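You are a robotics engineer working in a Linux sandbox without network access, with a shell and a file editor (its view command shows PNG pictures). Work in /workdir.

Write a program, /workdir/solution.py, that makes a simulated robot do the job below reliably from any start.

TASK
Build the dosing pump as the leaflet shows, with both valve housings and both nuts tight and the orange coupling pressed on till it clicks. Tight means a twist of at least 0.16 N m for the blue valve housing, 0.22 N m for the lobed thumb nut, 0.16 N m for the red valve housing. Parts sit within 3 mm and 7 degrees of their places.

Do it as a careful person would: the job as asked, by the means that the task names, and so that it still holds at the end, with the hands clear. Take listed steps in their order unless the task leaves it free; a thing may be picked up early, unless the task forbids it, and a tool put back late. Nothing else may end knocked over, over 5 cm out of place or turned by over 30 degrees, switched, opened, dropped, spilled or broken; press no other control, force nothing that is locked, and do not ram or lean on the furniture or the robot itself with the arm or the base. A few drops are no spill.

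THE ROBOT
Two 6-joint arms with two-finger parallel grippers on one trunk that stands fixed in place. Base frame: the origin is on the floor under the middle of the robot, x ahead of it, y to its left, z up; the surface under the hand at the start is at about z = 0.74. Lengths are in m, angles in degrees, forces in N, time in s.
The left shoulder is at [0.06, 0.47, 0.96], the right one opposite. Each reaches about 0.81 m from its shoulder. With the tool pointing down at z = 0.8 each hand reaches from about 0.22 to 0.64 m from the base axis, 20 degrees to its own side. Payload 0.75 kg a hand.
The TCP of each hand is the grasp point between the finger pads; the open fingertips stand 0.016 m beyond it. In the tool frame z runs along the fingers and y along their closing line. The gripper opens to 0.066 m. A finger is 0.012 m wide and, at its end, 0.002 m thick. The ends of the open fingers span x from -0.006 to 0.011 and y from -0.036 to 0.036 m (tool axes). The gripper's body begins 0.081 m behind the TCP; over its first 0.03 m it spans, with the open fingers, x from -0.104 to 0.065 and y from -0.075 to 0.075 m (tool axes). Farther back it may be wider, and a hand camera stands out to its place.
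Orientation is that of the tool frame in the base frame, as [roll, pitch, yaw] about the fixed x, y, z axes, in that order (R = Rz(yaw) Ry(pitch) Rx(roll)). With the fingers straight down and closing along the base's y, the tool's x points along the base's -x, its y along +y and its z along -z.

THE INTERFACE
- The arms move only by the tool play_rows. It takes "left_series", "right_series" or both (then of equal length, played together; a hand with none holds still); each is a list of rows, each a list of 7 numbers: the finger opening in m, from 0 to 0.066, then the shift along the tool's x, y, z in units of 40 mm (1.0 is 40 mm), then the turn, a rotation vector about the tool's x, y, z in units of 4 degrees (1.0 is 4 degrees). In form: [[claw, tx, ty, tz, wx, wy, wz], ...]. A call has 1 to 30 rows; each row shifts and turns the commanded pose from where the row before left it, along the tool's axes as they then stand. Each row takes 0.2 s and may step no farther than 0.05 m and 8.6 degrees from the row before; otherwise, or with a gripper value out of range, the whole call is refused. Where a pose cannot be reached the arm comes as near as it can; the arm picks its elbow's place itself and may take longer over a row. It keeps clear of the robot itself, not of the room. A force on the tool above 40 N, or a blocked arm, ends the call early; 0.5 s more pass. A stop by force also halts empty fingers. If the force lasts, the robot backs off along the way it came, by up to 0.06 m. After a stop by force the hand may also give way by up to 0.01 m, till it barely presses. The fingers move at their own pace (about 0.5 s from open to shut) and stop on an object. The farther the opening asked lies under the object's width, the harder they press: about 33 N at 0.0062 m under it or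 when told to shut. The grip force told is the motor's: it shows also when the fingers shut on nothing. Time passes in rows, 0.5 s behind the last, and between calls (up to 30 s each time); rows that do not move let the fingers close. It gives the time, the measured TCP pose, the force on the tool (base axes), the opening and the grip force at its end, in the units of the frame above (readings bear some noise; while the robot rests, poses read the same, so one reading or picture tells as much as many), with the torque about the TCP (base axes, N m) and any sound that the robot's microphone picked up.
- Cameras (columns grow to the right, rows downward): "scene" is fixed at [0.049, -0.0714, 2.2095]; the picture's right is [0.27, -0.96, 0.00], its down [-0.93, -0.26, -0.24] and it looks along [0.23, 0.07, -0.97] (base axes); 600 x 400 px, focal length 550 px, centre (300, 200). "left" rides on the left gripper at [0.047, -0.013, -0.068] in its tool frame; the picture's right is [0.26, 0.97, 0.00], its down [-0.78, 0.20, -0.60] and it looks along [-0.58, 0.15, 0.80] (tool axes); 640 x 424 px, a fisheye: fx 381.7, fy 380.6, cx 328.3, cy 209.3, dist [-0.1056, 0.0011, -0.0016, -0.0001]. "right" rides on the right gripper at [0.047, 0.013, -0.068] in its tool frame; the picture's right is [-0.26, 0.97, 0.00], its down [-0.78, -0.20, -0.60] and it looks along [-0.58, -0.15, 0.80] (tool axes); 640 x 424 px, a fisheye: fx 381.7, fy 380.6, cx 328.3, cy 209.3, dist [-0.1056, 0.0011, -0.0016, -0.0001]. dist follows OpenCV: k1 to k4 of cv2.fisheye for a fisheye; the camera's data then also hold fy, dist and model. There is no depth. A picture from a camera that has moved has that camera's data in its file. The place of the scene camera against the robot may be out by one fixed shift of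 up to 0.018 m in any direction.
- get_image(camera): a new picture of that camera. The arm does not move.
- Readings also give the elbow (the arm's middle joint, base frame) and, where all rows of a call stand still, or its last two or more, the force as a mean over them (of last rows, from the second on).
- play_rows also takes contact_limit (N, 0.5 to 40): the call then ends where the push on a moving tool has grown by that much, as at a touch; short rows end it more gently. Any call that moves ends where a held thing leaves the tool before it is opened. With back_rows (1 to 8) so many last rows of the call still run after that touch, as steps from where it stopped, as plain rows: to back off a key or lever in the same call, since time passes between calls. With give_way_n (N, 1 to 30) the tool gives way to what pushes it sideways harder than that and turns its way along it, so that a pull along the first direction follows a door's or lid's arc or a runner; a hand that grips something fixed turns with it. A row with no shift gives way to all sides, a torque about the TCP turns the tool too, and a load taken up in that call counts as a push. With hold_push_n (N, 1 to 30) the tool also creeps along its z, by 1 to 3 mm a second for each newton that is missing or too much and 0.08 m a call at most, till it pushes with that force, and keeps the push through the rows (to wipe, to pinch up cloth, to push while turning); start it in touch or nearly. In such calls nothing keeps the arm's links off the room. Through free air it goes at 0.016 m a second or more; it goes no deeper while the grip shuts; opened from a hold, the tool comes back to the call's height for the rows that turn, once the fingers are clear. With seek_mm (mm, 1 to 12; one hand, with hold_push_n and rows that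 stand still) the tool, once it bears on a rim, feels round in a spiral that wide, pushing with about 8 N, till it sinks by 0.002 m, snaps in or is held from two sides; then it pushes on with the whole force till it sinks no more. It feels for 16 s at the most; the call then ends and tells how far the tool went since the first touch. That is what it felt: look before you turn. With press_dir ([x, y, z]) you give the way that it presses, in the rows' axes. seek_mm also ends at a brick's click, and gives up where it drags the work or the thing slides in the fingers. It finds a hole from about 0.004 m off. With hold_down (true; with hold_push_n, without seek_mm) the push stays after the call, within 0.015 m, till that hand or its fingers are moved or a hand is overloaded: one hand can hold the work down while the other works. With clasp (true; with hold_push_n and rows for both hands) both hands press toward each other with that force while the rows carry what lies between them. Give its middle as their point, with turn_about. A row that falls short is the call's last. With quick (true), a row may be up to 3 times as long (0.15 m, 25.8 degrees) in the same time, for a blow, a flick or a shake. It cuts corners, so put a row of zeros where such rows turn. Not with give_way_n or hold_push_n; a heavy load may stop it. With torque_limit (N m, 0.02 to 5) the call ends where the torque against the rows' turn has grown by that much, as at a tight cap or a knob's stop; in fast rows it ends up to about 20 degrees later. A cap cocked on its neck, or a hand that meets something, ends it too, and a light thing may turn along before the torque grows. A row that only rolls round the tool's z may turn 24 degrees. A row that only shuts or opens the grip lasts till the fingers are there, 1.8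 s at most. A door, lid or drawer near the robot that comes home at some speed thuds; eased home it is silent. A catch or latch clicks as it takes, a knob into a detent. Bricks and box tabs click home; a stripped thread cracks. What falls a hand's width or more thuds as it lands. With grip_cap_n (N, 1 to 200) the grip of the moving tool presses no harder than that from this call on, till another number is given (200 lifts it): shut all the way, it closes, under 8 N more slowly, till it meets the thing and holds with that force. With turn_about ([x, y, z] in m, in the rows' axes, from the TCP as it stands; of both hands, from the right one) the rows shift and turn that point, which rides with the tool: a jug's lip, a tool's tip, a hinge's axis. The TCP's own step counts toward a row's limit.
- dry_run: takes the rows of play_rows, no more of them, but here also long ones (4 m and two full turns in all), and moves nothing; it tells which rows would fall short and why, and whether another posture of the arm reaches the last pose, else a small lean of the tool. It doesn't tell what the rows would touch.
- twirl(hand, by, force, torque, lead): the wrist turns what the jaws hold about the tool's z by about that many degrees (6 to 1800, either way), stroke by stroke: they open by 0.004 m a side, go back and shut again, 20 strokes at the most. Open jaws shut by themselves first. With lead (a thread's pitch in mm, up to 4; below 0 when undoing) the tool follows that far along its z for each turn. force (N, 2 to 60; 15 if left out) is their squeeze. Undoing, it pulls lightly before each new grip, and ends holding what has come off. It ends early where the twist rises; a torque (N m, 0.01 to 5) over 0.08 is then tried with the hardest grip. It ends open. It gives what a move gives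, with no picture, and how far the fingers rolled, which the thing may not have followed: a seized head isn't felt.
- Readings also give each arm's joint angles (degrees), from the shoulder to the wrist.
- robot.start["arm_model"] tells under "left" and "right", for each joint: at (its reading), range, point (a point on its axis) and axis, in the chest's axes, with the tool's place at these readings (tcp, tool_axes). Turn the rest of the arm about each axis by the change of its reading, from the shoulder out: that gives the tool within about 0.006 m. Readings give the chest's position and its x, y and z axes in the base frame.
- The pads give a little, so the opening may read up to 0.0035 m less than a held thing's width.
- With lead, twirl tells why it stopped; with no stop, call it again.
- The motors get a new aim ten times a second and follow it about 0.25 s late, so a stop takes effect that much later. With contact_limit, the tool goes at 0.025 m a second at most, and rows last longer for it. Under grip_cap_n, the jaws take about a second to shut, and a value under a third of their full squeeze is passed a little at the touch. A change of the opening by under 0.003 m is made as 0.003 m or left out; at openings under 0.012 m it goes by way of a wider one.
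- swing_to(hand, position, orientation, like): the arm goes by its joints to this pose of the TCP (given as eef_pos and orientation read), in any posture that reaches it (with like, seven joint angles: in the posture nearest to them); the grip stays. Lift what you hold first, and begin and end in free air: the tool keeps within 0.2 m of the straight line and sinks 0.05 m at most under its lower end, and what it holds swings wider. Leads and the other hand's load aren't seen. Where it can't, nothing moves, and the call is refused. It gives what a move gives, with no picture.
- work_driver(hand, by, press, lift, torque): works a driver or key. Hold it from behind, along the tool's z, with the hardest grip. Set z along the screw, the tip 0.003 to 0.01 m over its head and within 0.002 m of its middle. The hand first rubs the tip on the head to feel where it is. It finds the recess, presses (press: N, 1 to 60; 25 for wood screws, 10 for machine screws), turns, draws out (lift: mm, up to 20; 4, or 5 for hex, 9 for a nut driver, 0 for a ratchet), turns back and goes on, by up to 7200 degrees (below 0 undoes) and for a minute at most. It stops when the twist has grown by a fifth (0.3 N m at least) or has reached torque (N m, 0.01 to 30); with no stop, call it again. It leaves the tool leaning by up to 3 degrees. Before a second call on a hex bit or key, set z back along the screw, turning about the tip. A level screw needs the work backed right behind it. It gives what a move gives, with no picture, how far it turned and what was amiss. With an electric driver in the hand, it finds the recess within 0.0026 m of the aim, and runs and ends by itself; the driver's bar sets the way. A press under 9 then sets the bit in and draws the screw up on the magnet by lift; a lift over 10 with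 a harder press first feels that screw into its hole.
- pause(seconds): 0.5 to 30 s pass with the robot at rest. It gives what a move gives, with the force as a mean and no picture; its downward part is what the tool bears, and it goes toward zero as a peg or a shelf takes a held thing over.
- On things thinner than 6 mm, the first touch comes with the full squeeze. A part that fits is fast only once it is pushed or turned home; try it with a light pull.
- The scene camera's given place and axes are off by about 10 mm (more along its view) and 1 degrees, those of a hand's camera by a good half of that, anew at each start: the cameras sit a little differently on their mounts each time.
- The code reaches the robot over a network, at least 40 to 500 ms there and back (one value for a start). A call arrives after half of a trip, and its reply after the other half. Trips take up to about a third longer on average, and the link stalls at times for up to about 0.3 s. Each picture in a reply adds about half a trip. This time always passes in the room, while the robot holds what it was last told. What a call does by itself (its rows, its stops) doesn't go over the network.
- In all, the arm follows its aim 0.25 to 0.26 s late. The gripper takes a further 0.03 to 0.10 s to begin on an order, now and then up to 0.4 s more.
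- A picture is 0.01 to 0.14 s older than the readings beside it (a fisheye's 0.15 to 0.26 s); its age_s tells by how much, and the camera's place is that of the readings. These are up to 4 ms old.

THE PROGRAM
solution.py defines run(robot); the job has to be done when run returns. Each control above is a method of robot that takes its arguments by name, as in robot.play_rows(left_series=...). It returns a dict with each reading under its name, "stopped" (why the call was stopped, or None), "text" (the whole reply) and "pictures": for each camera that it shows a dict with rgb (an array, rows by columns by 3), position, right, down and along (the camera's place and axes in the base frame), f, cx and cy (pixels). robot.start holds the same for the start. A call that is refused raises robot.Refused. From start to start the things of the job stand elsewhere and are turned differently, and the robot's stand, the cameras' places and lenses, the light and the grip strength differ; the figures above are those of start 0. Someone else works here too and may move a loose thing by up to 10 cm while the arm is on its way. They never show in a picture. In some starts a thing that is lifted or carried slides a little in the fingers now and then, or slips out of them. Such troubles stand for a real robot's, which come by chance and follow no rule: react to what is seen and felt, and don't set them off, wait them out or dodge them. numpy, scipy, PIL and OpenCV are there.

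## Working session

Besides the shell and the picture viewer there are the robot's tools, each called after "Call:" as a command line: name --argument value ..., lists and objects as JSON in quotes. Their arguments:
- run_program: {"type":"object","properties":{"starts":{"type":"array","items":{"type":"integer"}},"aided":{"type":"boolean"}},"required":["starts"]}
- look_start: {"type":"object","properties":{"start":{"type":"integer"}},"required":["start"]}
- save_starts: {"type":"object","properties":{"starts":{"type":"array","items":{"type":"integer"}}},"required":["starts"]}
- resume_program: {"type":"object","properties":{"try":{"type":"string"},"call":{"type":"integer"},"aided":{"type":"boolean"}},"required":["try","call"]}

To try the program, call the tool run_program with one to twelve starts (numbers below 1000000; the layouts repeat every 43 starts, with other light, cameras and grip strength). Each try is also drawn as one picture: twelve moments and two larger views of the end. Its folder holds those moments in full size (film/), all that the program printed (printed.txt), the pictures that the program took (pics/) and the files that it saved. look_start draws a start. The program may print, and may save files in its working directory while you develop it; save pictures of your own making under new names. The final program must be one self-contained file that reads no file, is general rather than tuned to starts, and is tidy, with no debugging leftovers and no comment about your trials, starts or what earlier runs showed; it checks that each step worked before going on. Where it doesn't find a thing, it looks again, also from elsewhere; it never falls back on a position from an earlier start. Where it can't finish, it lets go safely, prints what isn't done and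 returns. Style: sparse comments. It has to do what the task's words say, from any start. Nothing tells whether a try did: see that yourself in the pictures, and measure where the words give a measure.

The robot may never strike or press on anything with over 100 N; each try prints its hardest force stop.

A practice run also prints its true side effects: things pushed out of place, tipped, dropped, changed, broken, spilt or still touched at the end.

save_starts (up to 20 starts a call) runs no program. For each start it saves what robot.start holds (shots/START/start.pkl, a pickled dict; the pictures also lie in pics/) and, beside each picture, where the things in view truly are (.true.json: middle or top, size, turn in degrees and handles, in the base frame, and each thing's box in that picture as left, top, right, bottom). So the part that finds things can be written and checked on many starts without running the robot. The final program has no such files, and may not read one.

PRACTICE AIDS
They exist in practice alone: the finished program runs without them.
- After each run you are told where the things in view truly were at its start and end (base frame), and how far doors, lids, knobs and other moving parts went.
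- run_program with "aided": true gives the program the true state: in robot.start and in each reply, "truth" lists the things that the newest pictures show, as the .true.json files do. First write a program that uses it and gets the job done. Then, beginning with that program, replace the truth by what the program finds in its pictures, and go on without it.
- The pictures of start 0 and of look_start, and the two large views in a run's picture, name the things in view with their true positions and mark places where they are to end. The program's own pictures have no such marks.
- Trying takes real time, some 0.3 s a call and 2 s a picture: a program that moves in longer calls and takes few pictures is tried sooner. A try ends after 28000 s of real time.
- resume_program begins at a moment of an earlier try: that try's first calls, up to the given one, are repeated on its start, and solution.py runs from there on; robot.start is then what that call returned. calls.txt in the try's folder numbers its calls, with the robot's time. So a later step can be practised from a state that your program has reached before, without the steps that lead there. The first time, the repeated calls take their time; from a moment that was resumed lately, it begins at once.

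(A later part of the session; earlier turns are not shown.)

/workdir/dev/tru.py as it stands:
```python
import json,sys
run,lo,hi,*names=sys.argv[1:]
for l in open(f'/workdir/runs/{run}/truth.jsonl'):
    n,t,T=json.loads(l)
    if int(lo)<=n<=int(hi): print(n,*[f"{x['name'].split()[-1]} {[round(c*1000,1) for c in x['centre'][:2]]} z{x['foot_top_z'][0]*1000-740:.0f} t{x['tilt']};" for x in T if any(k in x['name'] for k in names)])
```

Call:
run_program --starts '[115,160,113,111,114,110,136,172,176,182,185,190]' --aided true

```text
start 115: the program ran to its end; ended at 2017 s after 1268 calls; force stops 0; side effects: none; picture: runs/060_start115/film.png
truly, at the start (base frame, m): valve seat middle [0.495, 0.235, 0.75], turned 102.0 degrees; valve ball middle [0.323, 0.015, 0.748], turned 169.0 degrees; ball cage middle [0.503, 0.033, 0.751], turned 156.0 degrees; brass spacer middle [0.437, -0.649, 0.745], turned -36.0 degrees; valve seat middle [0.526, -0.074, 0.75], turned 12.0 degrees; valve ball middle [0.245, -0.099, 0.748], turned -112.0 degrees; ball cage middle [0.245, 0.066, 0.751], turned 28.0 degrees; brass spacer middle [0.528, -0.53, 0.745], turned -136.0 degrees; barrel seal middle [0.295, -0.08, 0.744], turned 92.0 degrees; pump barrel middle [0.321, 0.103, 0.777], turned -95.0 degrees; pump piston middle [0.553, -0.243, 0.805], turned -6.0 degrees; rod gland middle [0.469, -0.388, 0.757], turned -3.0 degrees; pump yoke middle [0.302, -0.287, 0.745], turned -168.0 degrees; stroke sleeve middle [0.363, -0.543, 0.751], turned -20.0 degrees; blue valve housing middle [0.389, 0.319, 0.765], turned -172.0 degrees; lobed thumb nut middle [0.418, -0.456, 0.752], turned -75.0 degrees
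truly, at the end (base frame, m): brass spacer middle [0.43, -0.198, 0.873], turned 43.0 degrees; ball cage middle [0.431, -0.251, 0.801], turned 42.0 degrees; barrel seal middle [0.429, -0.149, 0.772], turned -31.0 degrees; pump barrel middle [0.429, -0.149, 0.813], turned -72.0 degrees; pump piston middle [0.429, -0.15, 0.847], turned -4.0 degrees; rod gland middle [0.429, -0.15, 0.859], turned 55.0 degrees; pump yoke middle [0.429, -0.15, 0.863], turned -89.0 degrees; stroke sleeve middle [0.429, -0.15, 0.887], turned 39.0 degrees; blue valve housing middle [0.427, -0.047, 0.794], turned -61.0 degrees; lobed thumb nut middle [0.43, -0.197, 0.89], turned -143.0 degrees; red valve housing middle [0.431, -0.251, 0.803], turned 135.0 degrees; lobed thumb nut middle [0.428, -0.101, 0.891], turned -99.0 degrees; rod coupling middle [0.429, -0.15, 0.914], turned -117.0 degrees
Done: seat.
Done: ball.
Done: cage.
Done: blue housing.
Done: red housing.
Done: seal.
Done: barrel.
Done: piston.
Done: gland.
Done: yoke.
Done: spacer.
Done: nut.
Done: sleeve.
Done: coupling.
The pump is built.

start 160: the program ran to its end; ended at 2688 s after 1435 calls; force stops 4, the hardest at 58 N; side effects: none; picture: runs/060_start160/film.png
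truly, at the start (base frame, m): valve seat middle [0.638, -0.109, 0.75], turned -97.0 degrees; valve ball middle [0.3, -0.365, 0.748], turned 179.0 degrees; ball cage middle [0.594, -0.002, 0.751], turned 9.0 degrees; brass spacer middle [0.498, -0.405, 0.745], turned -57.0 degrees; valve seat middle [0.206, -0.041, 0.75], turned -105.0 degrees; valve ball middle [0.34, 0.089, 0.748], turned -164.0 degrees; ball cage middle [0.309, 0.024, 0.751], turned 168.0 degrees; brass spacer middle [0.49, -0.488, 0.745], turned 155.0 degrees; barrel seal middle [0.397, 0.131, 0.744], turned -52.0 degrees; pump barrel middle [0.242, -0.165, 0.777], turned -68.0 degrees; pump piston middle [0.335, -0.698, 0.805], turned -135.0 degrees; rod gland middle [0.457, -0.657, 0.757], turned -3.0 degrees; pump yoke middle [0.236, -0.331, 0.745], turned -93.0 degrees; stroke sleeve middle [0.27, -0.435, 0.751], turned 22.0 degrees; blue valve housing middle [0.254, 0.137, 0.765], turned 135.0 degrees; lobed thumb nut middle [0.343, -0.52, 0.752], turned 156.0 degrees
truly, at the end (base frame, m): valve seat middle [0.376, -0.403, 0.783], turned -27.0 degrees; ball cage middle [0.37, -0.199, 0.801], turned -123.0 degrees; brass spacer middle [0.372, -0.253, 0.873], turned -38.0 degrees; valve ball middle [0.376, -0.403, 0.796], turned -175.0 degrees; ball cage middle [0.376, -0.403, 0.801], turned 116.0 degrees; brass spacer middle [0.374, -0.349, 0.874], turned 167.0 degrees; barrel seal middle [0.373, -0.301, 0.772], turned 19.0 degrees; pump barrel middle [0.373, -0.301, 0.813], turned -20.0 degrees; pump piston middle [0.373, -0.301, 0.847], turned -70.0 degrees; rod gland middle [0.373, -0.301, 0.859], turned 46.0 degrees; pump yoke middle [0.373, -0.302, 0.863], turned -89.0 degrees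; stroke sleeve middle [0.373, -0.301, 0.887], turned 108.0 degrees; blue valve housing middle [0.371, -0.199, 0.794], turned 0.0 degrees; lobed thumb nut middle [0.375, -0.349, 0.892], turned 84.0 degrees; red valve housing middle [0.376, -0.403, 0.803], turned 4.0 degrees; lobed thumb nut middle [0.372, -0.253, 0.89], turned -136.0 degrees
Done: seat.
Done: ball.
Done: cage.
Done: blue housing.
Done: red housing.
Done: seal.
Done: barrel.
Done: piston.
Done: gland.
Done: yoke.
Trouble: the spacer is not in the fingers.
Done: spacer.
Done: nut.
Done: sleeve.
Done: coupling.
The pump is built.

start 113: the program ran to its end; ended at 2239 s after 1459 calls; force stops 0; side effects: none; picture: runs/060_start113/film.png
truly, at the start (base frame, m): valve seat middle [0.292, -0.026, 0.75], turned 29.0 degrees; valve ball middle [0.537, -0.185, 0.748], turned -179.0 degrees; ball cage middle [0.495, -0.074, 0.751], turned 93.0 degrees; brass spacer middle [0.545, -0.623, 0.745], turned 65.0 degrees; valve seat middle [0.363, 0.107, 0.75], turned -59.0 degrees; valve ball middle [0.509, 0.014, 0.748], turned 150.0 degrees; ball cage middle [0.447, 0.061, 0.751], turned -66.0 degrees; brass spacer middle [0.265, -0.246, 0.745], turned 101.0 degrees; barrel seal middle [0.529, -0.19, 0.744], turned 104.0 degrees; pump barrel middle [0.294, 0.156, 0.777], turned 175.0 degrees; pump piston middle [0.326, -0.222, 0.805], turned -46.0 degrees; rod gland middle [0.545, -0.528, 0.757], turned -26.0 degrees; pump yoke middle [0.314, -0.348, 0.745], turned 70.0 degrees; stroke sleeve middle [0.444, -0.572, 0.751], turned 92.0 degrees; blue valve housing middle [0.623, 0.014, 0.765], turned 71.0 degrees; lobed thumb nut middle [0.501, -0.45, 0.752], turned -147.0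 degrees
truly, at the end (base frame, m): brass spacer middle [0.425, -0.202, 0.873], turned 111.0 degrees; brass spacer middle [0.427, -0.298, 0.874], turned 121.0 degrees; barrel seal middle [0.426, -0.25, 0.772], turned 16.0 degrees; pump barrel middle [0.426, -0.251, 0.813], turned -40.0 degrees; pump piston middle [0.426, -0.251, 0.847], turned -58.0 degrees; rod gland middle [0.426, -0.251, 0.859], turned 60.0 degrees; pump yoke middle [0.426, -0.25, 0.863], turned 91.0 degrees; stroke sleeve middle [0.426, -0.251, 0.887], turned -175.0 degrees; blue valve housing middle [0.423, -0.148, 0.794], turned 72.0 degrees; lobed thumb nut middle [0.427, -0.298, 0.891], turned 101.0 degrees; red valve housing middle [0.429, -0.352, 0.803], turned 49.0 degrees; lobed thumb nut middle [0.425, -0.202, 0.89], turned -30.0 degrees; rod coupling middle [0.426, -0.251, 0.915], turned 86.0 degrees; pump block middle [0.426, -0.25, 0.814], turned -88.0 degrees
Done: seat.
Done: ball.
Done: cage.
Done: blue housing.
Done: red housing.
Done: seal.
Trouble: the barrel is no longer there.
Done: barrel.
Done: piston.
Done: gland.
Done: yoke.
Done: spacer.
Done: nut.
Done: sleeve.
Done: coupling.
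The pump is built.

start 111: the program ran to its end; ended at 2210 s after 1482 calls; force stops 1, the hardest at 40 N; side effects: none; picture: runs/060_start111/film.png
truly, at the start (base frame, m): valve seat middle [0.505, 0.051, 0.75], turned -43.0 degrees; valve ball middle [0.608, 0.117, 0.748], turned 152.0 degrees; ball cage middle [0.388, 0.366, 0.751], turned 157.0 degrees; brass spacer middle [0.406, -0.458, 0.745], turned -116.0 degrees; valve seat middle [0.602, 0.354, 0.75], turned -99.0 degrees; valve ball middle [0.355, 0.009, 0.748], turned -61.0 degrees; ball cage middle [0.236, -0.059, 0.751], turned 41.0 degrees; brass spacer middle [0.34, -0.408, 0.745], turned -47.0 degrees; barrel seal middle [0.535, 0.337, 0.744], turned 179.0 degrees; pump barrel middle [0.515, 0.264, 0.777], turned 82.0 degrees; pump piston middle [0.343, -0.051, 0.805], turned 141.0 degrees; rod gland middle [0.323, -0.327, 0.757], turned 94.0 degrees; pump yoke middle [0.508, -0.472, 0.745], turned -133.0 degrees; stroke sleeve middle [0.539, -0.1, 0.751], turned -77.0 degrees; blue valve housing middle [0.274, 0.01, 0.765], turned 42.0 degrees; lobed thumb nut middle [0.473, -0.247, 0.752], turned -100.0 degrees
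truly, at the end (base frame, m): brass spacer middle [0.427, -0.003, 0.873], turned -92.0 degrees; barrel seal middle [0.426, -0.052, 0.772], turned 168.0 degrees; pump barrel middle [0.426, -0.051, 0.813], turned 35.0 degrees; pump piston middle [0.426, -0.051, 0.847], turned 129.0 degrees; rod gland middle [0.426, -0.051, 0.859], turned 57.0 degrees; pump yoke middle [0.426, -0.051, 0.863], turned -91.0 degrees; stroke sleeve middle [0.426, -0.051, 0.887], turned -63.0 degrees; blue valve housing middle [0.428, 0.05, 0.794], turned 107.0 degrees; lobed thumb nut middle [0.427, -0.004, 0.89], turned 144.0 degrees; red valve housing middle [0.425, -0.154, 0.803], turned 14.0 degrees; lobed thumb nut middle [0.425, -0.1, 0.892], turned -25.0 degrees; rod coupling middle [0.425, -0.052, 0.916], turned 123.0 degrees
Done: seat.
Done: ball.
Trouble: the cage is no longer there.
Done: cage.
Done: blue housing.
Done: red housing.
Trouble: the seal sits badly in the fingers.
Done: seal.
Done: barrel.
Done: piston.
Done: gland.
Done: yoke.
Done: spacer.
Done: nut.
Done: sleeve.
Done: coupling.
The pump is built.

start 114: the program ran to its end; ended at 2133 s after 1407 calls; force stops 0; side effects: none; picture: runs/060_start114/film.png
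truly, at the start (base frame, m): valve seat middle [0.523, 0.199, 0.75], turned -43.0 degrees; valve ball middle [0.339, 0.308, 0.748], turned 61.0 degrees; ball cage middle [0.567, 0.108, 0.751], turned 167.0 degrees; brass spacer middle [0.505, 0.079, 0.745], turned 61.0 degrees; valve seat middle [0.263, -0.004, 0.75], turned 131.0 degrees; valve ball middle [0.487, 0.022, 0.748], turned 3.0 degrees; ball cage middle [0.351, 0.123, 0.751], turned 106.0 degrees; brass spacer middle [0.311, 0.049, 0.745], turned -83.0 degrees; barrel seal middle [0.352, 0.184, 0.744], turned -3.0 degrees; pump barrel middle [0.494, 0.263, 0.777], turned -97.0 degrees; pump piston middle [0.359, -0.437, 0.805], turned 137.0 degrees; rod gland middle [0.494, -0.179, 0.757], turned 46.0 degrees; pump yoke middle [0.321, -0.285, 0.745], turned 109.0 degrees; stroke sleeve middle [0.334, -0.063, 0.751], turned 178.0 degrees; blue valve housing middle [0.487, 0.369, 0.765], turned -72.0 degrees; lobed thumb nut middle [0.546, 0.001, 0.752], turned -87.0 degrees
truly, at the end (base frame, m): brass spacer middle [0.406, 0.017, 0.874], turned 152.0 degrees; barrel seal middle [0.409, 0.064, 0.772], turned -67.0 degrees; pump barrel middle [0.409, 0.064, 0.813], turned -167.0 degrees; rod gland middle [0.41, 0.065, 0.859], turned -164.0 degrees; pump yoke middle [0.409, 0.065, 0.863], turned -93.0 degrees; stroke sleeve middle [0.41, 0.065, 0.887], turned 126.0 degrees; blue valve housing middle [0.415, 0.166, 0.794], turned -91.0 degrees; lobed thumb nut middle [0.412, 0.112, 0.89], turned 144.0 degrees; red valve housing middle [0.403, -0.038, 0.803], turned -145.0 degrees; lobed thumb nut middle [0.407, 0.016, 0.891], turned 13.0 degrees; rod coupling middle [0.41, 0.064, 0.914], turned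 96.0 degrees; ball rest middle [0.395, 0.275, 0.744], turned -90.0 degrees
Done: seat.
Done: ball.
Done: cage.
Done: blue housing.
Done: red housing.
Done: seal.
Done: barrel.
Done: piston.
Done: gland.
Done: yoke.
Done: spacer.
Trouble: the nut is no longer there.
Done: nut.
Done: sleeve.
Done: coupling.
The pump is built.

start 110: the program ran to its end; ended at 2184 s after 1503 calls; force stops 3, the hardest at 44 N; side effects: none; picture: runs/060_start110/film.png
truly, at the start (base frame, m): valve seat middle [0.54, 0.403, 0.75], turned -62.0 degrees; valve ball middle [0.29, 0.14, 0.748], turned 116.0 degrees; ball cage middle [0.458, -0.268, 0.751], turned -124.0 degrees; brass spacer middle [0.288, -0.098, 0.745], turned -22.0 degrees; valve seat middle [0.353, 0.289, 0.75], turned 174.0 degrees; valve ball middle [0.352, 0.123, 0.748], turned 38.0 degrees; ball cage middle [0.494, 0.432, 0.751], turned 97.0 degrees; brass spacer middle [0.313, 0.03, 0.745], turned -134.0 degrees; barrel seal middle [0.66, 0.262, 0.744], turned -91.0 degrees; pump barrel middle [0.584, 0.328, 0.777], turned 141.0 degrees; pump piston middle [0.48, -0.333, 0.805], turned 84.0 degrees; rod gland middle [0.588, -0.056, 0.757], turned -144.0 degrees; pump yoke middle [0.374, -0.347, 0.745], turned -82.0 degrees; stroke sleeve middle [0.54, 0.005, 0.751], turned -52.0 degrees; blue valve housing middle [0.596, 0.13, 0.765], turned -26.0 degrees; lobed thumb nut middle [0.463, -0.494, 0.752], turned 59.0 degrees
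truly, at the end (base frame, m): brass spacer middle [0.454, -0.11, 0.874], turned -18.0 degrees; brass spacer middle [0.453, -0.014, 0.873], turned -124.0 degrees; barrel seal middle [0.454, -0.063, 0.772], turned -146.0 degrees; pump barrel middle [0.454, -0.063, 0.813], turned 78.0 degrees; pump piston middle [0.454, -0.063, 0.847], turned 114.0 degrees; rod gland middle [0.453, -0.063, 0.859], turned -108.0 degrees; pump yoke middle [0.453, -0.062, 0.863], turned -90.0 degrees; stroke sleeve middle [0.454, -0.062, 0.887], turned -76.0 degrees; blue valve housing middle [0.454, 0.039, 0.794], turned -14.0 degrees; lobed thumb nut middle [0.454, -0.111, 0.892], turned -36.0 degrees; red valve housing middle [0.454, -0.165, 0.803], turned 157.0 degrees; lobed thumb nut middle [0.454, -0.015, 0.89], turned -45.0 degrees; rod coupling middle [0.453, -0.063, 0.915], turned -106.0 degrees
Done: seat.
Done: ball.
Done: cage.
Done: blue housing.
Done: red housing.
Done: seal.
Done: barrel.
Done: piston.
Done: gland.
Done: yoke.
Done: spacer.
Done: nut.
Done: sleeve.
Done: coupling.
The pump is built.

start 136: the program ran to its end; ended at 1611 s after 1175 calls; force stops 0; side effects: none; picture: runs/060_start136/film.png
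truly, at the start (base frame, m): valve seat middle [0.314, 0.424, 0.75], turned -123.0 degrees; valve ball middle [0.492, 0.406, 0.748], turned -3.0 degrees; ball cage middle [0.295, 0.006, 0.751], turned -88.0 degrees; brass spacer middle [0.518, -0.362, 0.745], turned -75.0 degrees; valve seat middle [0.395, 0.033, 0.75], turned -69.0 degrees; valve ball middle [0.57, -0.007, 0.748], turned 75.0 degrees; ball cage middle [0.381, 0.167, 0.751], turned 108.0 degrees; brass spacer middle [0.432, -0.177, 0.745], turned 156.0 degrees; barrel seal middle [0.635, 0.118, 0.744], turned -74.0 degrees; pump barrel middle [0.437, 0.397, 0.777], turned -22.0 degrees; pump piston middle [0.402, -0.04, 0.805], turned -163.0 degrees; rod gland middle [0.568, -0.485, 0.757], turned -155.0 degrees; pump yoke middle [0.324, -0.285, 0.745], turned -112.0 degrees; stroke sleeve middle [0.518, -0.25, 0.751], turned 80.0 degrees; blue valve housing middle [0.587, 0.413, 0.765], turned 101.0 degrees; lobed thumb nut middle [0.362, -0.161, 0.752], turned 48.0 degrees
truly, at the end (base frame, m): brass spacer middle [0.518, -0.362, 0.745], turned -75.0 degrees; brass spacer middle [0.432, -0.177, 0.745], turned 156.0 degrees; barrel seal middle [0.449, 0.017, 0.772], turned 10.0 degrees; pump barrel middle [0.45, 0.017, 0.813], turned -82.0 degrees; pump piston middle [0.45, 0.018, 0.847], turned -145.0 degrees; rod gland middle [0.199, 0.081, 0.063], turned 3.0 degrees; pump yoke middle [0.324, -0.285, 0.745], turned -112.0 degrees; stroke sleeve middle [0.518, -0.25, 0.751], turned 80.0 degrees; blue valve housing middle [0.451, 0.119, 0.794], turned 89.0 degrees; lobed thumb nut middle [0.362, -0.161, 0.752], turned 48.0 degrees; red valve housing middle [0.449, -0.085, 0.803], turned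 -49.0 degrees; lobed thumb nut middle [0.444, -0.276, 0.752], turned 173.0 degrees; rod coupling middle [0.376, -0.439, 0.752], turned 104.0 degrees
Trouble: the place for the piston is not free.
Done: seat.
Done: ball.
Done: cage.
Trouble: the blue housing is no longer there.
Done: blue housing.
Done: red housing.
Done: seal.
Done: barrel.
Done: piston.
Trouble: the arm was stopped on its way.
Trouble: the gland is no longer there.
Trouble: no gland is to be seen.
Stopped: no gland is to be seen. Not done: gland, yoke, spacer, nut, sleeve, coupling

start 172: the program ran to its end; ended at 2288 s after 1400 calls; force stops 1, the hardest at 44 N; side effects: none; picture: runs/060_start172/film.png
truly, at the start (base frame, m): valve seat middle [0.314, -0.034, 0.75], turned -112.0 degrees; valve ball middle [0.625, 0.316, 0.748], turned -26.0 degrees; ball cage middle [0.251, -0.158, 0.751], turned 132.0 degrees; brass spacer middle [0.586, -0.173, 0.745], turned 118.0 degrees; valve seat middle [0.463, 0.46, 0.75], turned 104.0 degrees; valve ball middle [0.328, -0.109, 0.748], turned 100.0 degrees; ball cage middle [0.594, 0.192, 0.751], turned -46.0 degrees; brass spacer middle [0.267, -0.231, 0.745], turned -31.0 degrees; barrel seal middle [0.598, 0.082, 0.744], turned -136.0 degrees; pump barrel middle [0.355, 0.393, 0.777], turned -92.0 degrees; pump piston middle [0.57, -0.07, 0.805], turned 78.0 degrees; rod gland middle [0.466, -0.273, 0.757], turned 128.0 degrees; pump yoke middle [0.287, -0.443, 0.745], turned 44.0 degrees; stroke sleeve middle [0.399, -0.301, 0.751], turned 3.0 degrees; blue valve housing middle [0.427, 0.316, 0.765], turned 36.0 degrees; lobed thumb nut middle [0.438, -0.411, 0.752], turned 111.0 degrees
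truly, at the end (base frame, m): brass spacer middle [0.429, -0.003, 0.873], turned 154.0 degrees; barrel seal middle [0.429, -0.051, 0.772], turned -111.0 degrees; pump barrel middle [0.429, -0.051, 0.813], turned 112.0 degrees; pump piston middle [0.429, -0.051, 0.847], turned 98.0 degrees; rod gland middle [0.429, -0.051, 0.859], turned 174.0 degrees; pump yoke middle [0.429, -0.051, 0.863], turned -91.0 degrees; stroke sleeve middle [0.429, -0.051, 0.887], turned 64.0 degrees; blue valve housing middle [0.43, 0.051, 0.794], turned 48.0 degrees; lobed thumb nut middle [0.43, -0.003, 0.89], turned 53.0 degrees; red valve housing middle [0.428, -0.153, 0.803], turned -22.0 degrees; lobed thumb nut middle [0.429, -0.099, 0.892], turned -103.0 degrees; rod coupling middle [0.429, -0.051, 0.915], turned 116.0 degrees
Trouble: the seat is no longer there.
Done: seat.
Done: ball.
Done: cage.
Done: blue housing.
Done: red housing.
Done: seal.
Done: barrel.
Done: piston.
Done: gland.
Done: yoke.
Done: spacer.
Done: nut.
Done: sleeve.
Done: coupling.
The pump is built.

start 176: the program ran to its end; ended at 2151 s after 1461 calls; force stops 4, the hardest at 46 N; side effects: none; picture: runs/060_start176/film.png
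truly, at the start (base frame, m): valve seat middle [0.586, 0.367, 0.75], turned -140.0 degrees; valve ball middle [0.567, 0.092, 0.748], turned -174.0 degrees; ball cage middle [0.402, 0.003, 0.751], turned -36.0 degrees; brass spacer middle [0.418, -0.36, 0.745], turned -75.0 degrees; valve seat middle [0.506, 0.229, 0.75], turned 93.0 degrees; valve ball middle [0.278, 0.159, 0.748], turned -85.0 degrees; ball cage middle [0.438, 0.445, 0.751], turned 6.0 degrees; brass spacer middle [0.437, -0.467, 0.745], turned 32.0 degrees; barrel seal middle [0.615, 0.246, 0.744], turned -37.0 degrees; pump barrel middle [0.309, 0.432, 0.777], turned 22.0 degrees; pump piston middle [0.545, -0.154, 0.805], turned 10.0 degrees; rod gland middle [0.573, -0.247, 0.757], turned 96.0 degrees; pump yoke middle [0.314, -0.336, 0.745], turned 66.0 degrees; stroke sleeve middle [0.543, -0.469, 0.751], turned -159.0 degrees; blue valve housing middle [0.336, 0.049, 0.765], turned -8.0 degrees; lobed thumb nut middle [0.331, -0.221, 0.752], turned 180.0 degrees
truly, at the end (base frame, m): brass spacer middle [0.476, -0.049, 0.874], turned 27.0 degrees; brass spacer middle [0.478, 0.047, 0.873], turned 136.0 degrees; barrel seal middle [0.477, -0.001, 0.772], turned 71.0 degrees; pump barrel middle [0.477, -0.001, 0.813], turned 131.0 degrees; pump piston middle [0.477, -0.002, 0.847], turned 1.0 degrees; rod gland middle [0.477, -0.002, 0.859], turned 146.0 degrees; pump yoke middle [0.477, -0.002, 0.863], turned -91.0 degrees; stroke sleeve middle [0.477, -0.001, 0.887], turned -83.0 degrees; blue valve housing middle [0.479, 0.1, 0.794], turned 44.0 degrees; lobed thumb nut middle [0.478, 0.046, 0.89], turned 118.0 degrees; red valve housing middle [0.475, -0.104, 0.803], turned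 -88.0 degrees; lobed thumb nut middle [0.476, -0.05, 0.892], turned -146.0 degrees; rod coupling middle [0.477, -0.001, 0.915], turned 4.0 degrees; ball rest middle [0.445, 0.225, 0.744], turned -90.0 degrees
Done: seat.
Done: ball.
Done: cage.
Done: blue housing.
Done: red housing.
Done: seal.
Done: barrel.
Done: piston.
Done: gland.
Done: yoke.
Done: spacer.
Done: nut.
Done: sleeve.
Done: coupling.
The pump is built.

start 182: the program ran to its end; ended at 2557 s after 1649 calls; force stops 2, the hardest at 46 N; side effects: none; picture: runs/060_start182/film.png
truly, at the start (base frame, m): valve seat middle [0.459, 0.249, 0.75], turned 143.0 degrees; valve ball middle [0.389, -0.094, 0.748], turned -108.0 degrees; ball cage middle [0.298, -0.107, 0.751], turned 40.0 degrees; brass spacer middle [0.583, -0.389, 0.745], turned 60.0 degrees; valve seat middle [0.579, -0.214, 0.75], turned 144.0 degrees; valve ball middle [0.344, -0.149, 0.748], turned -159.0 degrees; ball cage middle [0.691, 0.115, 0.751], turned -32.0 degrees; brass spacer middle [0.565, -0.604, 0.745], turned 106.0 degrees; barrel seal middle [0.446, 0.34, 0.744], turned -167.0 degrees; pump barrel middle [0.554, 0.172, 0.777], turned 150.0 degrees; pump piston middle [0.361, -0.206, 0.805], turned 150.0 degrees; rod gland middle [0.64, -0.451, 0.757], turned -57.0 degrees; pump yoke middle [0.448, -0.468, 0.745], turned 96.0 degrees; stroke sleeve middle [0.567, 0.018, 0.751], turned -171.0 degrees; blue valve housing middle [0.364, 0.213, 0.765], turned -74.0 degrees; lobed thumb nut middle [0.526, -0.273, 0.752], turned -117.0 degrees
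truly, at the end (base frame, m): barrel seal middle [0.478, -0.1, 0.772], turned 55.0 degrees; pump barrel middle [0.478, -0.1, 0.813], turned 138.0 degrees; pump piston middle [0.479, -0.1, 0.847], turned -169.0 degrees; pump yoke middle [0.478, -0.1, 0.863], turned -90.0 degrees; stroke sleeve middle [0.478, -0.099, 0.887], turned -86.0 degrees; blue valve housing middle [0.478, 0.002, 0.794], turned -157.0 degrees; red valve housing middle [0.478, -0.202, 0.803], turned 63.0 degrees
Done: seat.
Done: ball.
Done: cage.
Done: blue housing.
Done: red housing.
Done: seal.
Done: barrel.
Trouble: the piston has slid in the fingers.
Trouble: the piston has slid in the fingers.
Done: piston.
Done: gland.
Done: yoke.
Done: spacer.
Done: nut.
Done: sleeve.
Done: coupling.
The pump is built.

start 185: the program ran to its end; ended at 2244 s after 1376 calls; force stops 4, the hardest at 46 N; side effects: none; picture: runs/060_start185/film.png
truly, at the start (base frame, m): valve seat middle [0.465, 0.427, 0.75], turned -167.0 degrees; valve ball middle [0.386, 0.395, 0.748], turned 34.0 degrees; ball cage middle [0.252, 0.079, 0.751], turned 9.0 degrees; brass spacer middle [0.42, -0.28, 0.745], turned -16.0 degrees; valve seat middle [0.515, -0.124, 0.75], turned 116.0 degrees; valve ball middle [0.327, 0.16, 0.748], turned 39.0 degrees; ball cage middle [0.402, 0.303, 0.751], turned 122.0 degrees; brass spacer middle [0.348, 0.07, 0.745], turned -129.0 degrees; barrel seal middle [0.556, 0.304, 0.744], turned 94.0 degrees; pump barrel middle [0.576, 0.24, 0.777], turned 10.0 degrees; pump piston middle [0.524, -0.372, 0.805], turned 109.0 degrees; rod gland middle [0.329, -0.082, 0.757], turned -118.0 degrees; pump yoke middle [0.302, -0.188, 0.745], turned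 -159.0 degrees; stroke sleeve middle [0.43, -0.365, 0.751], turned 64.0 degrees; blue valve housing middle [0.304, 0.285, 0.765], turned 10.0 degrees; lobed thumb nut middle [0.556, -0.228, 0.752], turned -43.0 degrees
truly, at the end (base frame, m): brass spacer middle [0.427, -0.049, 0.874], turned 17.0 degrees; brass spacer middle [0.429, 0.047, 0.873], turned -107.0 degrees; barrel seal middle [0.428, -0.002, 0.772], turned -131.0 degrees; pump barrel middle [0.428, -0.001, 0.813], turned -37.0 degrees; pump piston middle [0.428, -0.001, 0.847], turned 155.0 degrees; rod gland middle [0.428, -0.001, 0.859], turned -108.0 degrees; pump yoke middle [0.427, -0.001, 0.863], turned -92.0 degrees; stroke sleeve middle [0.429, -0.001, 0.887], turned 152.0 degrees; blue valve housing middle [0.431, 0.1, 0.794], turned 6.0 degrees; lobed thumb nut middle [0.429, 0.046, 0.89], turned -138.0 degrees; red valve housing middle [0.426, -0.104, 0.803], turned 105.0 degrees; lobed thumb nut middle [0.427, -0.05, 0.891], turned 76.0 degrees; rod coupling middle [0.428, -0.002, 0.916], turned -93.0 degrees; ball rest middle [0.395, 0.225, 0.744], turned -90.0 degrees
Done: seat.
Done: ball.
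Done: cage.
Done: blue housing.
Done: red housing.
Done: seal.
Done: barrel.
Done: piston.
Done: gland.
Done: yoke.
Done: spacer.
Done: nut.
Done: sleeve.
Done: coupling.
The pump is built.

start 190: the program ran to its end; ended at 2135 s after 1412 calls; force stops 2, the hardest at 48 N; side effects: none; picture: runs/060_start190/film.png
truly, at the start (base frame, m): valve seat middle [0.427, 0.419, 0.75], turned -13.0 degrees; valve ball middle [0.361, 0.081, 0.748], turned -82.0 degrees; ball cage middle [0.244, -0.03, 0.751], turned -41.0 degrees; brass spacer middle [0.437, -0.254, 0.745], turned 90.0 degrees; valve seat middle [0.532, 0.085, 0.75], turned -87.0 degrees; valve ball middle [0.305, 0.265, 0.748], turned -104.0 degrees; ball cage middle [0.514, 0.222, 0.751], turned 117.0 degrees; brass spacer middle [0.591, -0.218, 0.745], turned -29.0 degrees; barrel seal middle [0.365, 0.394, 0.744], turned -37.0 degrees; pump barrel middle [0.27, 0.351, 0.777], turned 42.0 degrees; pump piston middle [0.257, 0.158, 0.805], turned 147.0 degrees; rod gland middle [0.602, 0.057, 0.757], turned -63.0 degrees; pump yoke middle [0.338, -0.461, 0.745], turned 17.0 degrees; stroke sleeve middle [0.511, 0.139, 0.751], turned -65.0 degrees; blue valve housing middle [0.578, 0.304, 0.765], turned -150.0 degrees; lobed thumb nut middle [0.292, 0.045, 0.752], turned 160.0 degrees
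truly, at the end (base frame, m): brass spacer middle [0.428, 0.001, 0.873], turned 98.0 degrees; barrel seal middle [0.428, 0.049, 0.772], turned 101.0 degrees; pump barrel middle [0.429, 0.049, 0.813], turned -20.0 degrees; rod gland middle [0.429, 0.049, 0.859], turned -102.0 degrees; pump yoke middle [0.429, 0.049, 0.863], turned -91.0 degrees; stroke sleeve middle [0.429, 0.049, 0.887], turned -17.0 degrees; blue valve housing middle [0.43, 0.151, 0.794], turned -161.0 degrees; lobed thumb nut middle [0.429, 0.097, 0.891], turned -66.0 degrees; red valve housing middle [0.427, -0.053, 0.803], turned -14.0 degrees; lobed thumb nut middle [0.427, 0.001, 0.891], turned -128.0 degrees; rod coupling middle [0.428, 0.049, 0.915], turned -16.0 degrees; ball rest middle [0.395, 0.275, 0.744], turned -90.0 degrees
Done: seat.
Done: ball.
Done: cage.
Trouble: the blue housing is no longer there.
Done: blue housing.
Done: red housing.
Done: seal.
Done: barrel.
Done: piston.
Done: gland.
Done: yoke.
Done: spacer.
Done: nut.
Done: sleeve.
Done: coupling.
The pump is built.
```

```bash
cd /workdir; ls; ls dev; cat dev/lg.sh; ls -d */060* 2>/dev/null | head -20
```

```text
dev
pics
runs
shots
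solution.py
src
src_034
src_041
src_049
src_054
src_055
start0
ba0.py
ba1.py
ba2.py
ba3.py
base.py
build.sh
cases034.pkl
col.py
deadline
e1.py
e2.py
e_tmp.py
ed.py
exp1.py
exp2.py
exp3.py
exp4.py
exp5.py
exp6.py
exp7.py
exp8.py
fake.py
final.py
fit0.py
geo.py
jumps.py
kin.py
lg.sh
m.py
m2.py
m_drop.py
m_rev.py
mkset.py
mont.py
offline.py
plot.py
r_base.py
resurvey.py
rp.py
sol.py
sv0.pkl
sv1.pkl
sv10.pkl
sv11.pkl
sv12.pkl
sv13.pkl
sv14.pkl
sv15.pkl
sv16.pkl
sv17.pkl
sv18.pkl
sv19.pkl
sv2.pkl
sv3.pkl
sv4.pkl
sv5.pkl
sv50.pkl
sv51.pkl
sv52.pkl
sv53.pkl
sv54.pkl
sv6.pkl
sv7.pkl
sv8.pkl
sv9.pkl
t_aim.py
t_aim_s.py
t_b20.py
t_ball.py
t_bar.py
t_base.py
t_cage.py
t_cal.py
t_cov.py
t_dims.py
t_ease.py
t_edge.py
t_find.py
t_g.py
t_grasp.py
t_hold.py
t_hover.py
t_look.py
t_nut.py
t_nut2.py
t_nv.py
t_nv2.py
t_plan.py
t_plat.py
t_prof.py
t_red.py
t_rim.py
t_seal.py
t_shape.py
t_side.py
t_slip.py
t_sv.py
t_syn.py
t_tmp.py
t_tw.py
t_way.py
t_x.py
t_yk.py
tr.py
tru.py
v1.py
v2.py
v_base.py
wrap.py
x1.py
#!/bin/bash
sed -e 's/.press_dir.: \[[^]]*\]//' -e 's/the commanded pose is now the measured one/REBASED/' -e 's/the \(left\|right\) tool went since the first touch/went/' -e 's/it sank and bears again, or is held from two sides/SANK/' -e 's/stopped in row \([0-9]*\) ([a-z]* hand)/stop\1/' -e 's/play_rows //' /workdir/runs/$1/log.txt | cut -c1-${2:-260}
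runs/060_start110
runs/060_start111
runs/060_start113
runs/060_start114
runs/060_start115
runs/060_start136
runs/060_start160
runs/060_start172
runs/060_start176
runs/060_start182
runs/060_start185
runs/060_start190
```

```bash
cd /workdir; dev/lg.sh 060_start136 220 | tail -80
```

```text
 717   look barrel support 0.73 patch 0.76 [-0.1  0.5] tilt 7 [-10.  14. 114.  -3.  46.  -2.]
 721   approach 5 [ 0.2  0.4 -0.5 -0.  -0.   0. ] [0.5 1.3 1.5]
 723   shut 41.6 15.5 [-0.2 -0.2] [ 3.8  0.3 11.3]
 726   hold 41.6 n 333 support 0.94 [-0.3  0.   0.1] [-0.  -0.3  0. ] est lean 0.2 foot [443.4 393.1 767. ]
 726   short 0
 729   hold 41.6 n 333 support 0.84 [ 0.1  0.1 -0.1] [-0.1  0.   0. ] est lean 1.1 foot [455.2  13.  799.9]
 729   base support 0.78 n 400 [ 0.7 -0.2 -0.7] z 0.3 yaw -0.5
 734   approach 6 [-0.   0.1  1.5  0.  -0.  -0.1] [ 1.  -0.2  0.9]
 734   at off [-0.4  0.4  6.5] tilt [-0.   0.   0.1] F [ 1.  -0.2  0.9] t 1036.4
 735   press off [ 0.2 -1.6  0.1] tilt [-0.3 -0.2 -0. ] F [-2.4  3.2  2.3] t 1038.3
 736   hold 41.6 n 333 support 0.85 [ 0.9 -0.  -0.2] [ 0.   0.9 -0. ] est lean 0.6 foot [455.   13.5 776.6]
 741   base support 0.65 n 848 [-0.1  0.2  0.2] z 0.5 yaw -0.8
 741   gauge barrel support 0.79 [-0.4  0.3  0.6] z 36.6 own 0.99
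 741 FORCED REVIEW
 741   TRUTH seat [ -5. 106.] z33 t0; ball [ -5. 106.] z46 t17; seat [ -7. -98.] z33 t0; ball [ -7. -98.] z47 t11; seal [-7.  4.] z28 t0; barrel [-7.  4.] z36 t0; blue [ -5. 106.] z29 t0; red [ -7. -98.] z29 t0;
 741 CHECKPOINT barrel t 1043.5 clock 01:36:54 cpu 104
 745   base support 0.58 n 1021 [-0.5  0.2  0.4] z 0.9 yaw -0.7
 745   gauge barrel support 0.72 [-0.3  0.5  0.5] z 36.5 own 0.99
 745 MOVE piston right cost 4.7 at [ 397. -364.  806.] to [455.  14. 783.]
 750   look piston support 0.82 patch 0.54 [-0.2 -0.3] tilt 22 [ 21.  -5. 129. -10.  37.  29.]
 755   approach 6 [-0.9  0.4 -0.6 -0.3  0.1  0.1] [ 0.5 -0.5  2.7]
 757   shut 10.9 33.0 [0.8 0.4] [ 4.4  0.5 11.8]
 760   hold 10.9 n 246 support 0.83 [-0.6  0.5  0.2] [-0.1 -0.3  0. ] est lean 0.1 foot [ 395.  -364.4  765.7]
 760   short 0
 763   hold 11.2 n 246 support 0.78 [ 0.1  0.5 -0.1] [-0.1  0.1  0. ] est lean 0.7 foot [458.   12.7 869.7]
 763   base support 0.75 n 233 [ 0.3 -0.7 -0.6] z 0.2 yaw -0.8
 767   approach 5 [ 0.4  0.2  1.8  0.3 -0.2 -0.2] [ 9.5 11.7  2.5]
 767   at off [-0.8 -0.8 68.2] tilt [-0.3  0.2  0.2] F [ 9.5 11.7  2.5] t 1076.2
 768   press off [-0.1  1.3 24.6] tilt [ 0.2 -0.1  0.4] F [6.1 8.5 0. ] t 1080.0
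 769   press off [1.1 3.2 2.1] tilt [ 1.  -0.8  0.8] F [1.8 1.5 1. ] t 1083.1
 770   hold 11.2 n 246 support 0.70 [ 0.3  0.3 -0.1] [ 0.   0.2 -0. ] est lean 1.1 foot [456.4  14.8 784.2]
 775   base support 0.77 n 583 [0.4 0.1 0. ] z 0.3 yaw -0.8
 775   gauge piston support 0.71 [-0.2 -0.1  1.1] z 43.1 own 0.46
 775 FORCED REVIEW
 775   TRUTH seat [ -5. 106.] z33 t0; ball [ -5. 106.] z46 t17; seat [ -7. -98.] z33 t0; ball [ -7. -98.] z47 t11; seal [-7.  4.] z28 t0; barrel [-6.  4.] z36 t0; piston [-6.  5.] z42 t0; blue [ -5. 106.] z29 t0; red [ -
 775 CHECKPOINT piston t 1088.4 clock 01:37:49 cpu 108
 780   base support 0.64 n 967 [-0.1 -0.  -0.2] z 0.0 yaw -1.1
 780   gauge piston support 0.70 [ 0.2  0.4 -0.2] z 41.8 own 0.72
 780 MOVE gland right cost 6.5 at [ 571. -491.  757.] to [456.  13. 843.]
 786   look gland support 0.64 patch 0.94 [0.4 0.4] tilt 22 [-3. 30. 99.  4. 31. -3.]
 791   approach 6 [-0.1  0.4  0.2  0.1  0.1 -0.1] [1.1 0.1 2.7]
 793   shut 23.0 22.0 [ 0.3 -0.4] [ 3.9  0.5 11.3]
 796   hold 23.0 n 325 support 0.91 [-0.2  0.3  0.1] [ 0.  -0.3 -0. ] est lean 0.1 foot [ 569.9 -491.2  765.9]
 796   short 0
 798     >> {} stop7: the held thing left the tool; REBASED
 799 TROUBLE the arm was stopped on its way
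 809   base support 0.66 n 1042 [-0.2  0.3  0.1] z 0.2 yaw -1.1
 809   gauge piston support 0.67 [0.2 0.5 0.1] z 42.1 own 0.73
 836   found gland 8 [ 478. -141.  759.] score 0.84 False
 845   ways 180/59 0.83 0.70; 118/68 0.29 0.57; 118/100 0.31 0.55; 90/-132 0.31 0.40; 90/52 0.24 0.47;
 845 RELAY gland right cost 27.0 at [ 470. -143.  757.] to [338.  -8. 762.] lean 90
 848   look gland support 0.84 patch 0.79 [1.  0.2] tilt -43 [22. 55. 58. 44. 85. 57.]
 853   approach 6 [-1.1 -0.3 -0.7 -0.2  0.3 -0. ] [-2.4 -2.3  2.8]
 855   shut 41.0 23.3 [2.4 2. ] [ 1.7  0.5 14.6]
 858   hold 41.0 n 422 support 0.97 [-0.   0.3  0.1] [0. 0. 0.] est lean 179.8 foot [ 472.1 -141.9  801.3]
 862   hold 41.0 n 422 support 0.84 [-0.   0.3 -0.1] [ 0.  -0.1  0. ] est lean 90.7 foot [342.5  -7.4 791.2]
 862   bare 1.00 of 106
 865   approach 4 [-0.5 -0.4 -0.6 -0.   0.   0.1] [-5.4 -5.2  1.8]
 866   touch off [1.1 1.2 1.5] tilt [ 0.3 -0.  -0. ] F [-4.1 -4.9  3.2] t 1219.8
 870 MOVE gland right cost 14.5 at [327.   5. 762.] to [456.  13. 843.]
 873     >> {} heard: thud
 874   STRAY gland [327.   5. 762.]
 874   look gland support 0.00 patch 0.00 [0. 0.] tilt -25 [ 70.  59.  44. -20.  89. -64.]
 874 TROUBLE the gland is no longer there
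 885   found gland 3 [ 375. -667.  762.] score 0.42 False
 897   ways 90/-166 0.00 0.00; 0/0 0.00 0.00; 90/-32 0.00 0.00; 90/51 0.00 0.00; 90/91 0.00 0.00;
 902   found gland 4 [ 375. -667.  762.] score 0.42 True
 905   found gland 5 [ 375. -667.  762.] score 0.42 True
 908   found gland 6 [ 375. -667.  762.] score 0.42 True
 911   found gland 7 [ 375. -667.  762.] score 0.42 True
 914   found gland 8 [ 375. -667.  762.] score 0.42 True
 917   found gland 9 [ 375. -667.  762.] score 0.42 True
 920   found gland 10 [ 375. -667.  762.] score 0.42 True
 923   found gland 11 [ 375. -667.  762.] score 0.42 True
 926   found gland 12 [ 375. -667.  762.] score 0.42 True
 929   found gland 13 [ 375. -667.  762.] score 0.42 True
 934   found gland 14 [ 375. -667.  762.] score 0.42 True
 937   found gland 15 [ 709. -197.  762.] score 0.35 False
 946   ways 118/89 0.19 0.27; 90/146 0.17 0.28; 90/-38 0.20 0.25; 118/17 0.16 0.29; 90/-120 0.17 0.27;
1171 TROUBLE no gland is to be seen
```

```bash
cd /workdir; python3 dev/tru.py 060_start136 796 880 gland 2>&1 | cut -c1-200 | tail -40; grep -n "" runs/060_start136/calls.txt | sed -n 860,880p | cut -c1-260; head -30 runs/060_start136/log.txt | cut -c1-250
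```

```text
796 gland [567.0, -486.0] z26 t1;
809
815
818
821
824
827
830
833
836
839
842
845
848
855 gland [469.0, -136.0] z0 t179;
858 gland [467.0, -137.0] z27 t179;
862 gland [326.0, 9.0] z27 t91;
874 gland [199.0, 81.0] z-694 t0;
879 gland [199.0, 81.0] z-694 t0;
860:860 1213.5 s play_rows
861:861 1215.1 s play_rows
862:862 1215.6 s get_image
863:863 1216.9 s play_rows
864:864 1217.7 s play_rows
865:865 1218.5 s play_rows
866:866 1219.8 s play_rows
867:867 1220.6 s play_rows
868:868 1221.4 s play_rows
869:869 1222.9 s play_rows
870:870 1223.9 s play_rows
871:871 1225.7 s dry_run
872:872 1229.6 s play_rows
873:873 1231.0 s play_rows
874:874 1231.5 s get_image
875:875 1232.1 s dry_run
876:876 1237.4 s play_rows
877:877 1237.6 s dry_run
878:878 1241.9 s play_rows
879:879 1242.3 s get_image
880:880 1242.7 s dry_run
   0 START clock 01:16:22
  44 survey 20 [('ball', np.float64(0.41)), ('piston', np.float64(0.39))]
  44   TRUTH
  44 CHECKPOINT survey t 80.5 clock 01:18:59 cpu 20
  44 RELAY piston right cost 11.3 at [408. -44. 806.] to [ 470. -420.  740.] lean 0
  47   look piston support 0.72 patch 0.51 [-0.9 -0.5] tilt -0 [50. 45. 50.  2. 86. -1.]
  52   approach 6 [ 0.2  0.2  1.1  0.1 -0.  -0.2] [-1.  -0.6  1.3]
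  54   shut 11.2 33.8 [0.5 0.3] [ 3.4  0.5 10.3]
  57   hold 11.2 n 337 support 0.91 [-0.3  0.3  0. ] [-0.  -0.2 -0. ] est lean 0.2 foot [406.7 -45.7 766.1]
  60   hold 11.2 n 337 support 0.85 [ 0.   0.3 -0. ] [-0.  0. -0.] est lean 1.6 foot [ 469.4 -414.6  765.2]
  60   bare 0.99 of 101
  64   approach 5 [-3.4 -1.7 -4.9 -0.1  0.9 -0.1] [ 1.1  1.4 18.2]
  65   touch off [-3.2  0.   6.1] tilt [-0.1  0.4 -0.2] F [-1.6  0.  -0.5] t 134.8
  66 TROUBLE the place for the piston is not free
  70   hold 11.2 n 337 support 0.79 [-2.5  0.6  8.7] [-0.2 -1.5 -0. ] est lean 1.9 foot [ 402.6 -364.5  759.6]
  70   bare 1.00 of 111
  74   approach 5 [ 0.4 -0.6 -0.3 -0.3  0.6  0. ] [0.6 1.1 1.8]
  75   touch off [-1.3 -0.2 -0.3] tilt [ 0.2 -0.4 -0. ] F [-0.4  0.6  1.3] t 145.0
  84   base support 0.75 n 867 [-1.   0.5  1.2] z 1.2 yaw -0.0
  88   approach 5 [-0.6 -0.6  0.7  0.   0.1  0.2] [-3.7  6.7  3.1]
 106 DRAG boss [-32.  13.   4.] left 33.0 [-33.1  17.2   0.1] [ 1.6 -1.4 -3.2]
 110   base support 0.73 n 998 [3.7 0.6 0. ] z 1.2 yaw -0.4
 110 RELAY ball right cost 12.9 at [575. -13. 748.] to [ 294. -116.  740.] lean 0
 116   look ball support 0.87 patch 0.50 [0.2 2. ] tilt 36 [ 37.  61.  48.  23.  40. -36.]
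 123   approach 8 [ 0.6  0.4  0.8  0.3 -0.2 -0. ] [-7.2 -5.3  2.1]
 125   shut 14.7 9.7 [-0.7  0.9] [ 1.7  0.5 10.5]
 128   hold 14.7 n 39 support 1.00 [-0.1  0.2 -0. ] [ 0.  0. -0.] est lean 0.4 foot [573.6 -12.5 766.9]
 132   hold 14.7 n 39 support 0.97 [-0.   0.2  0. ] [-0.  0. -0.] est lean 0.9 foot [ 295.9 -116.5  766.4]
 132   bare 1.00 of 160
 137   approach 6 [-0.4 -1.2 -0.6 -0.5  0.  -0.1] [-2.4 -3.4  5.2]
```

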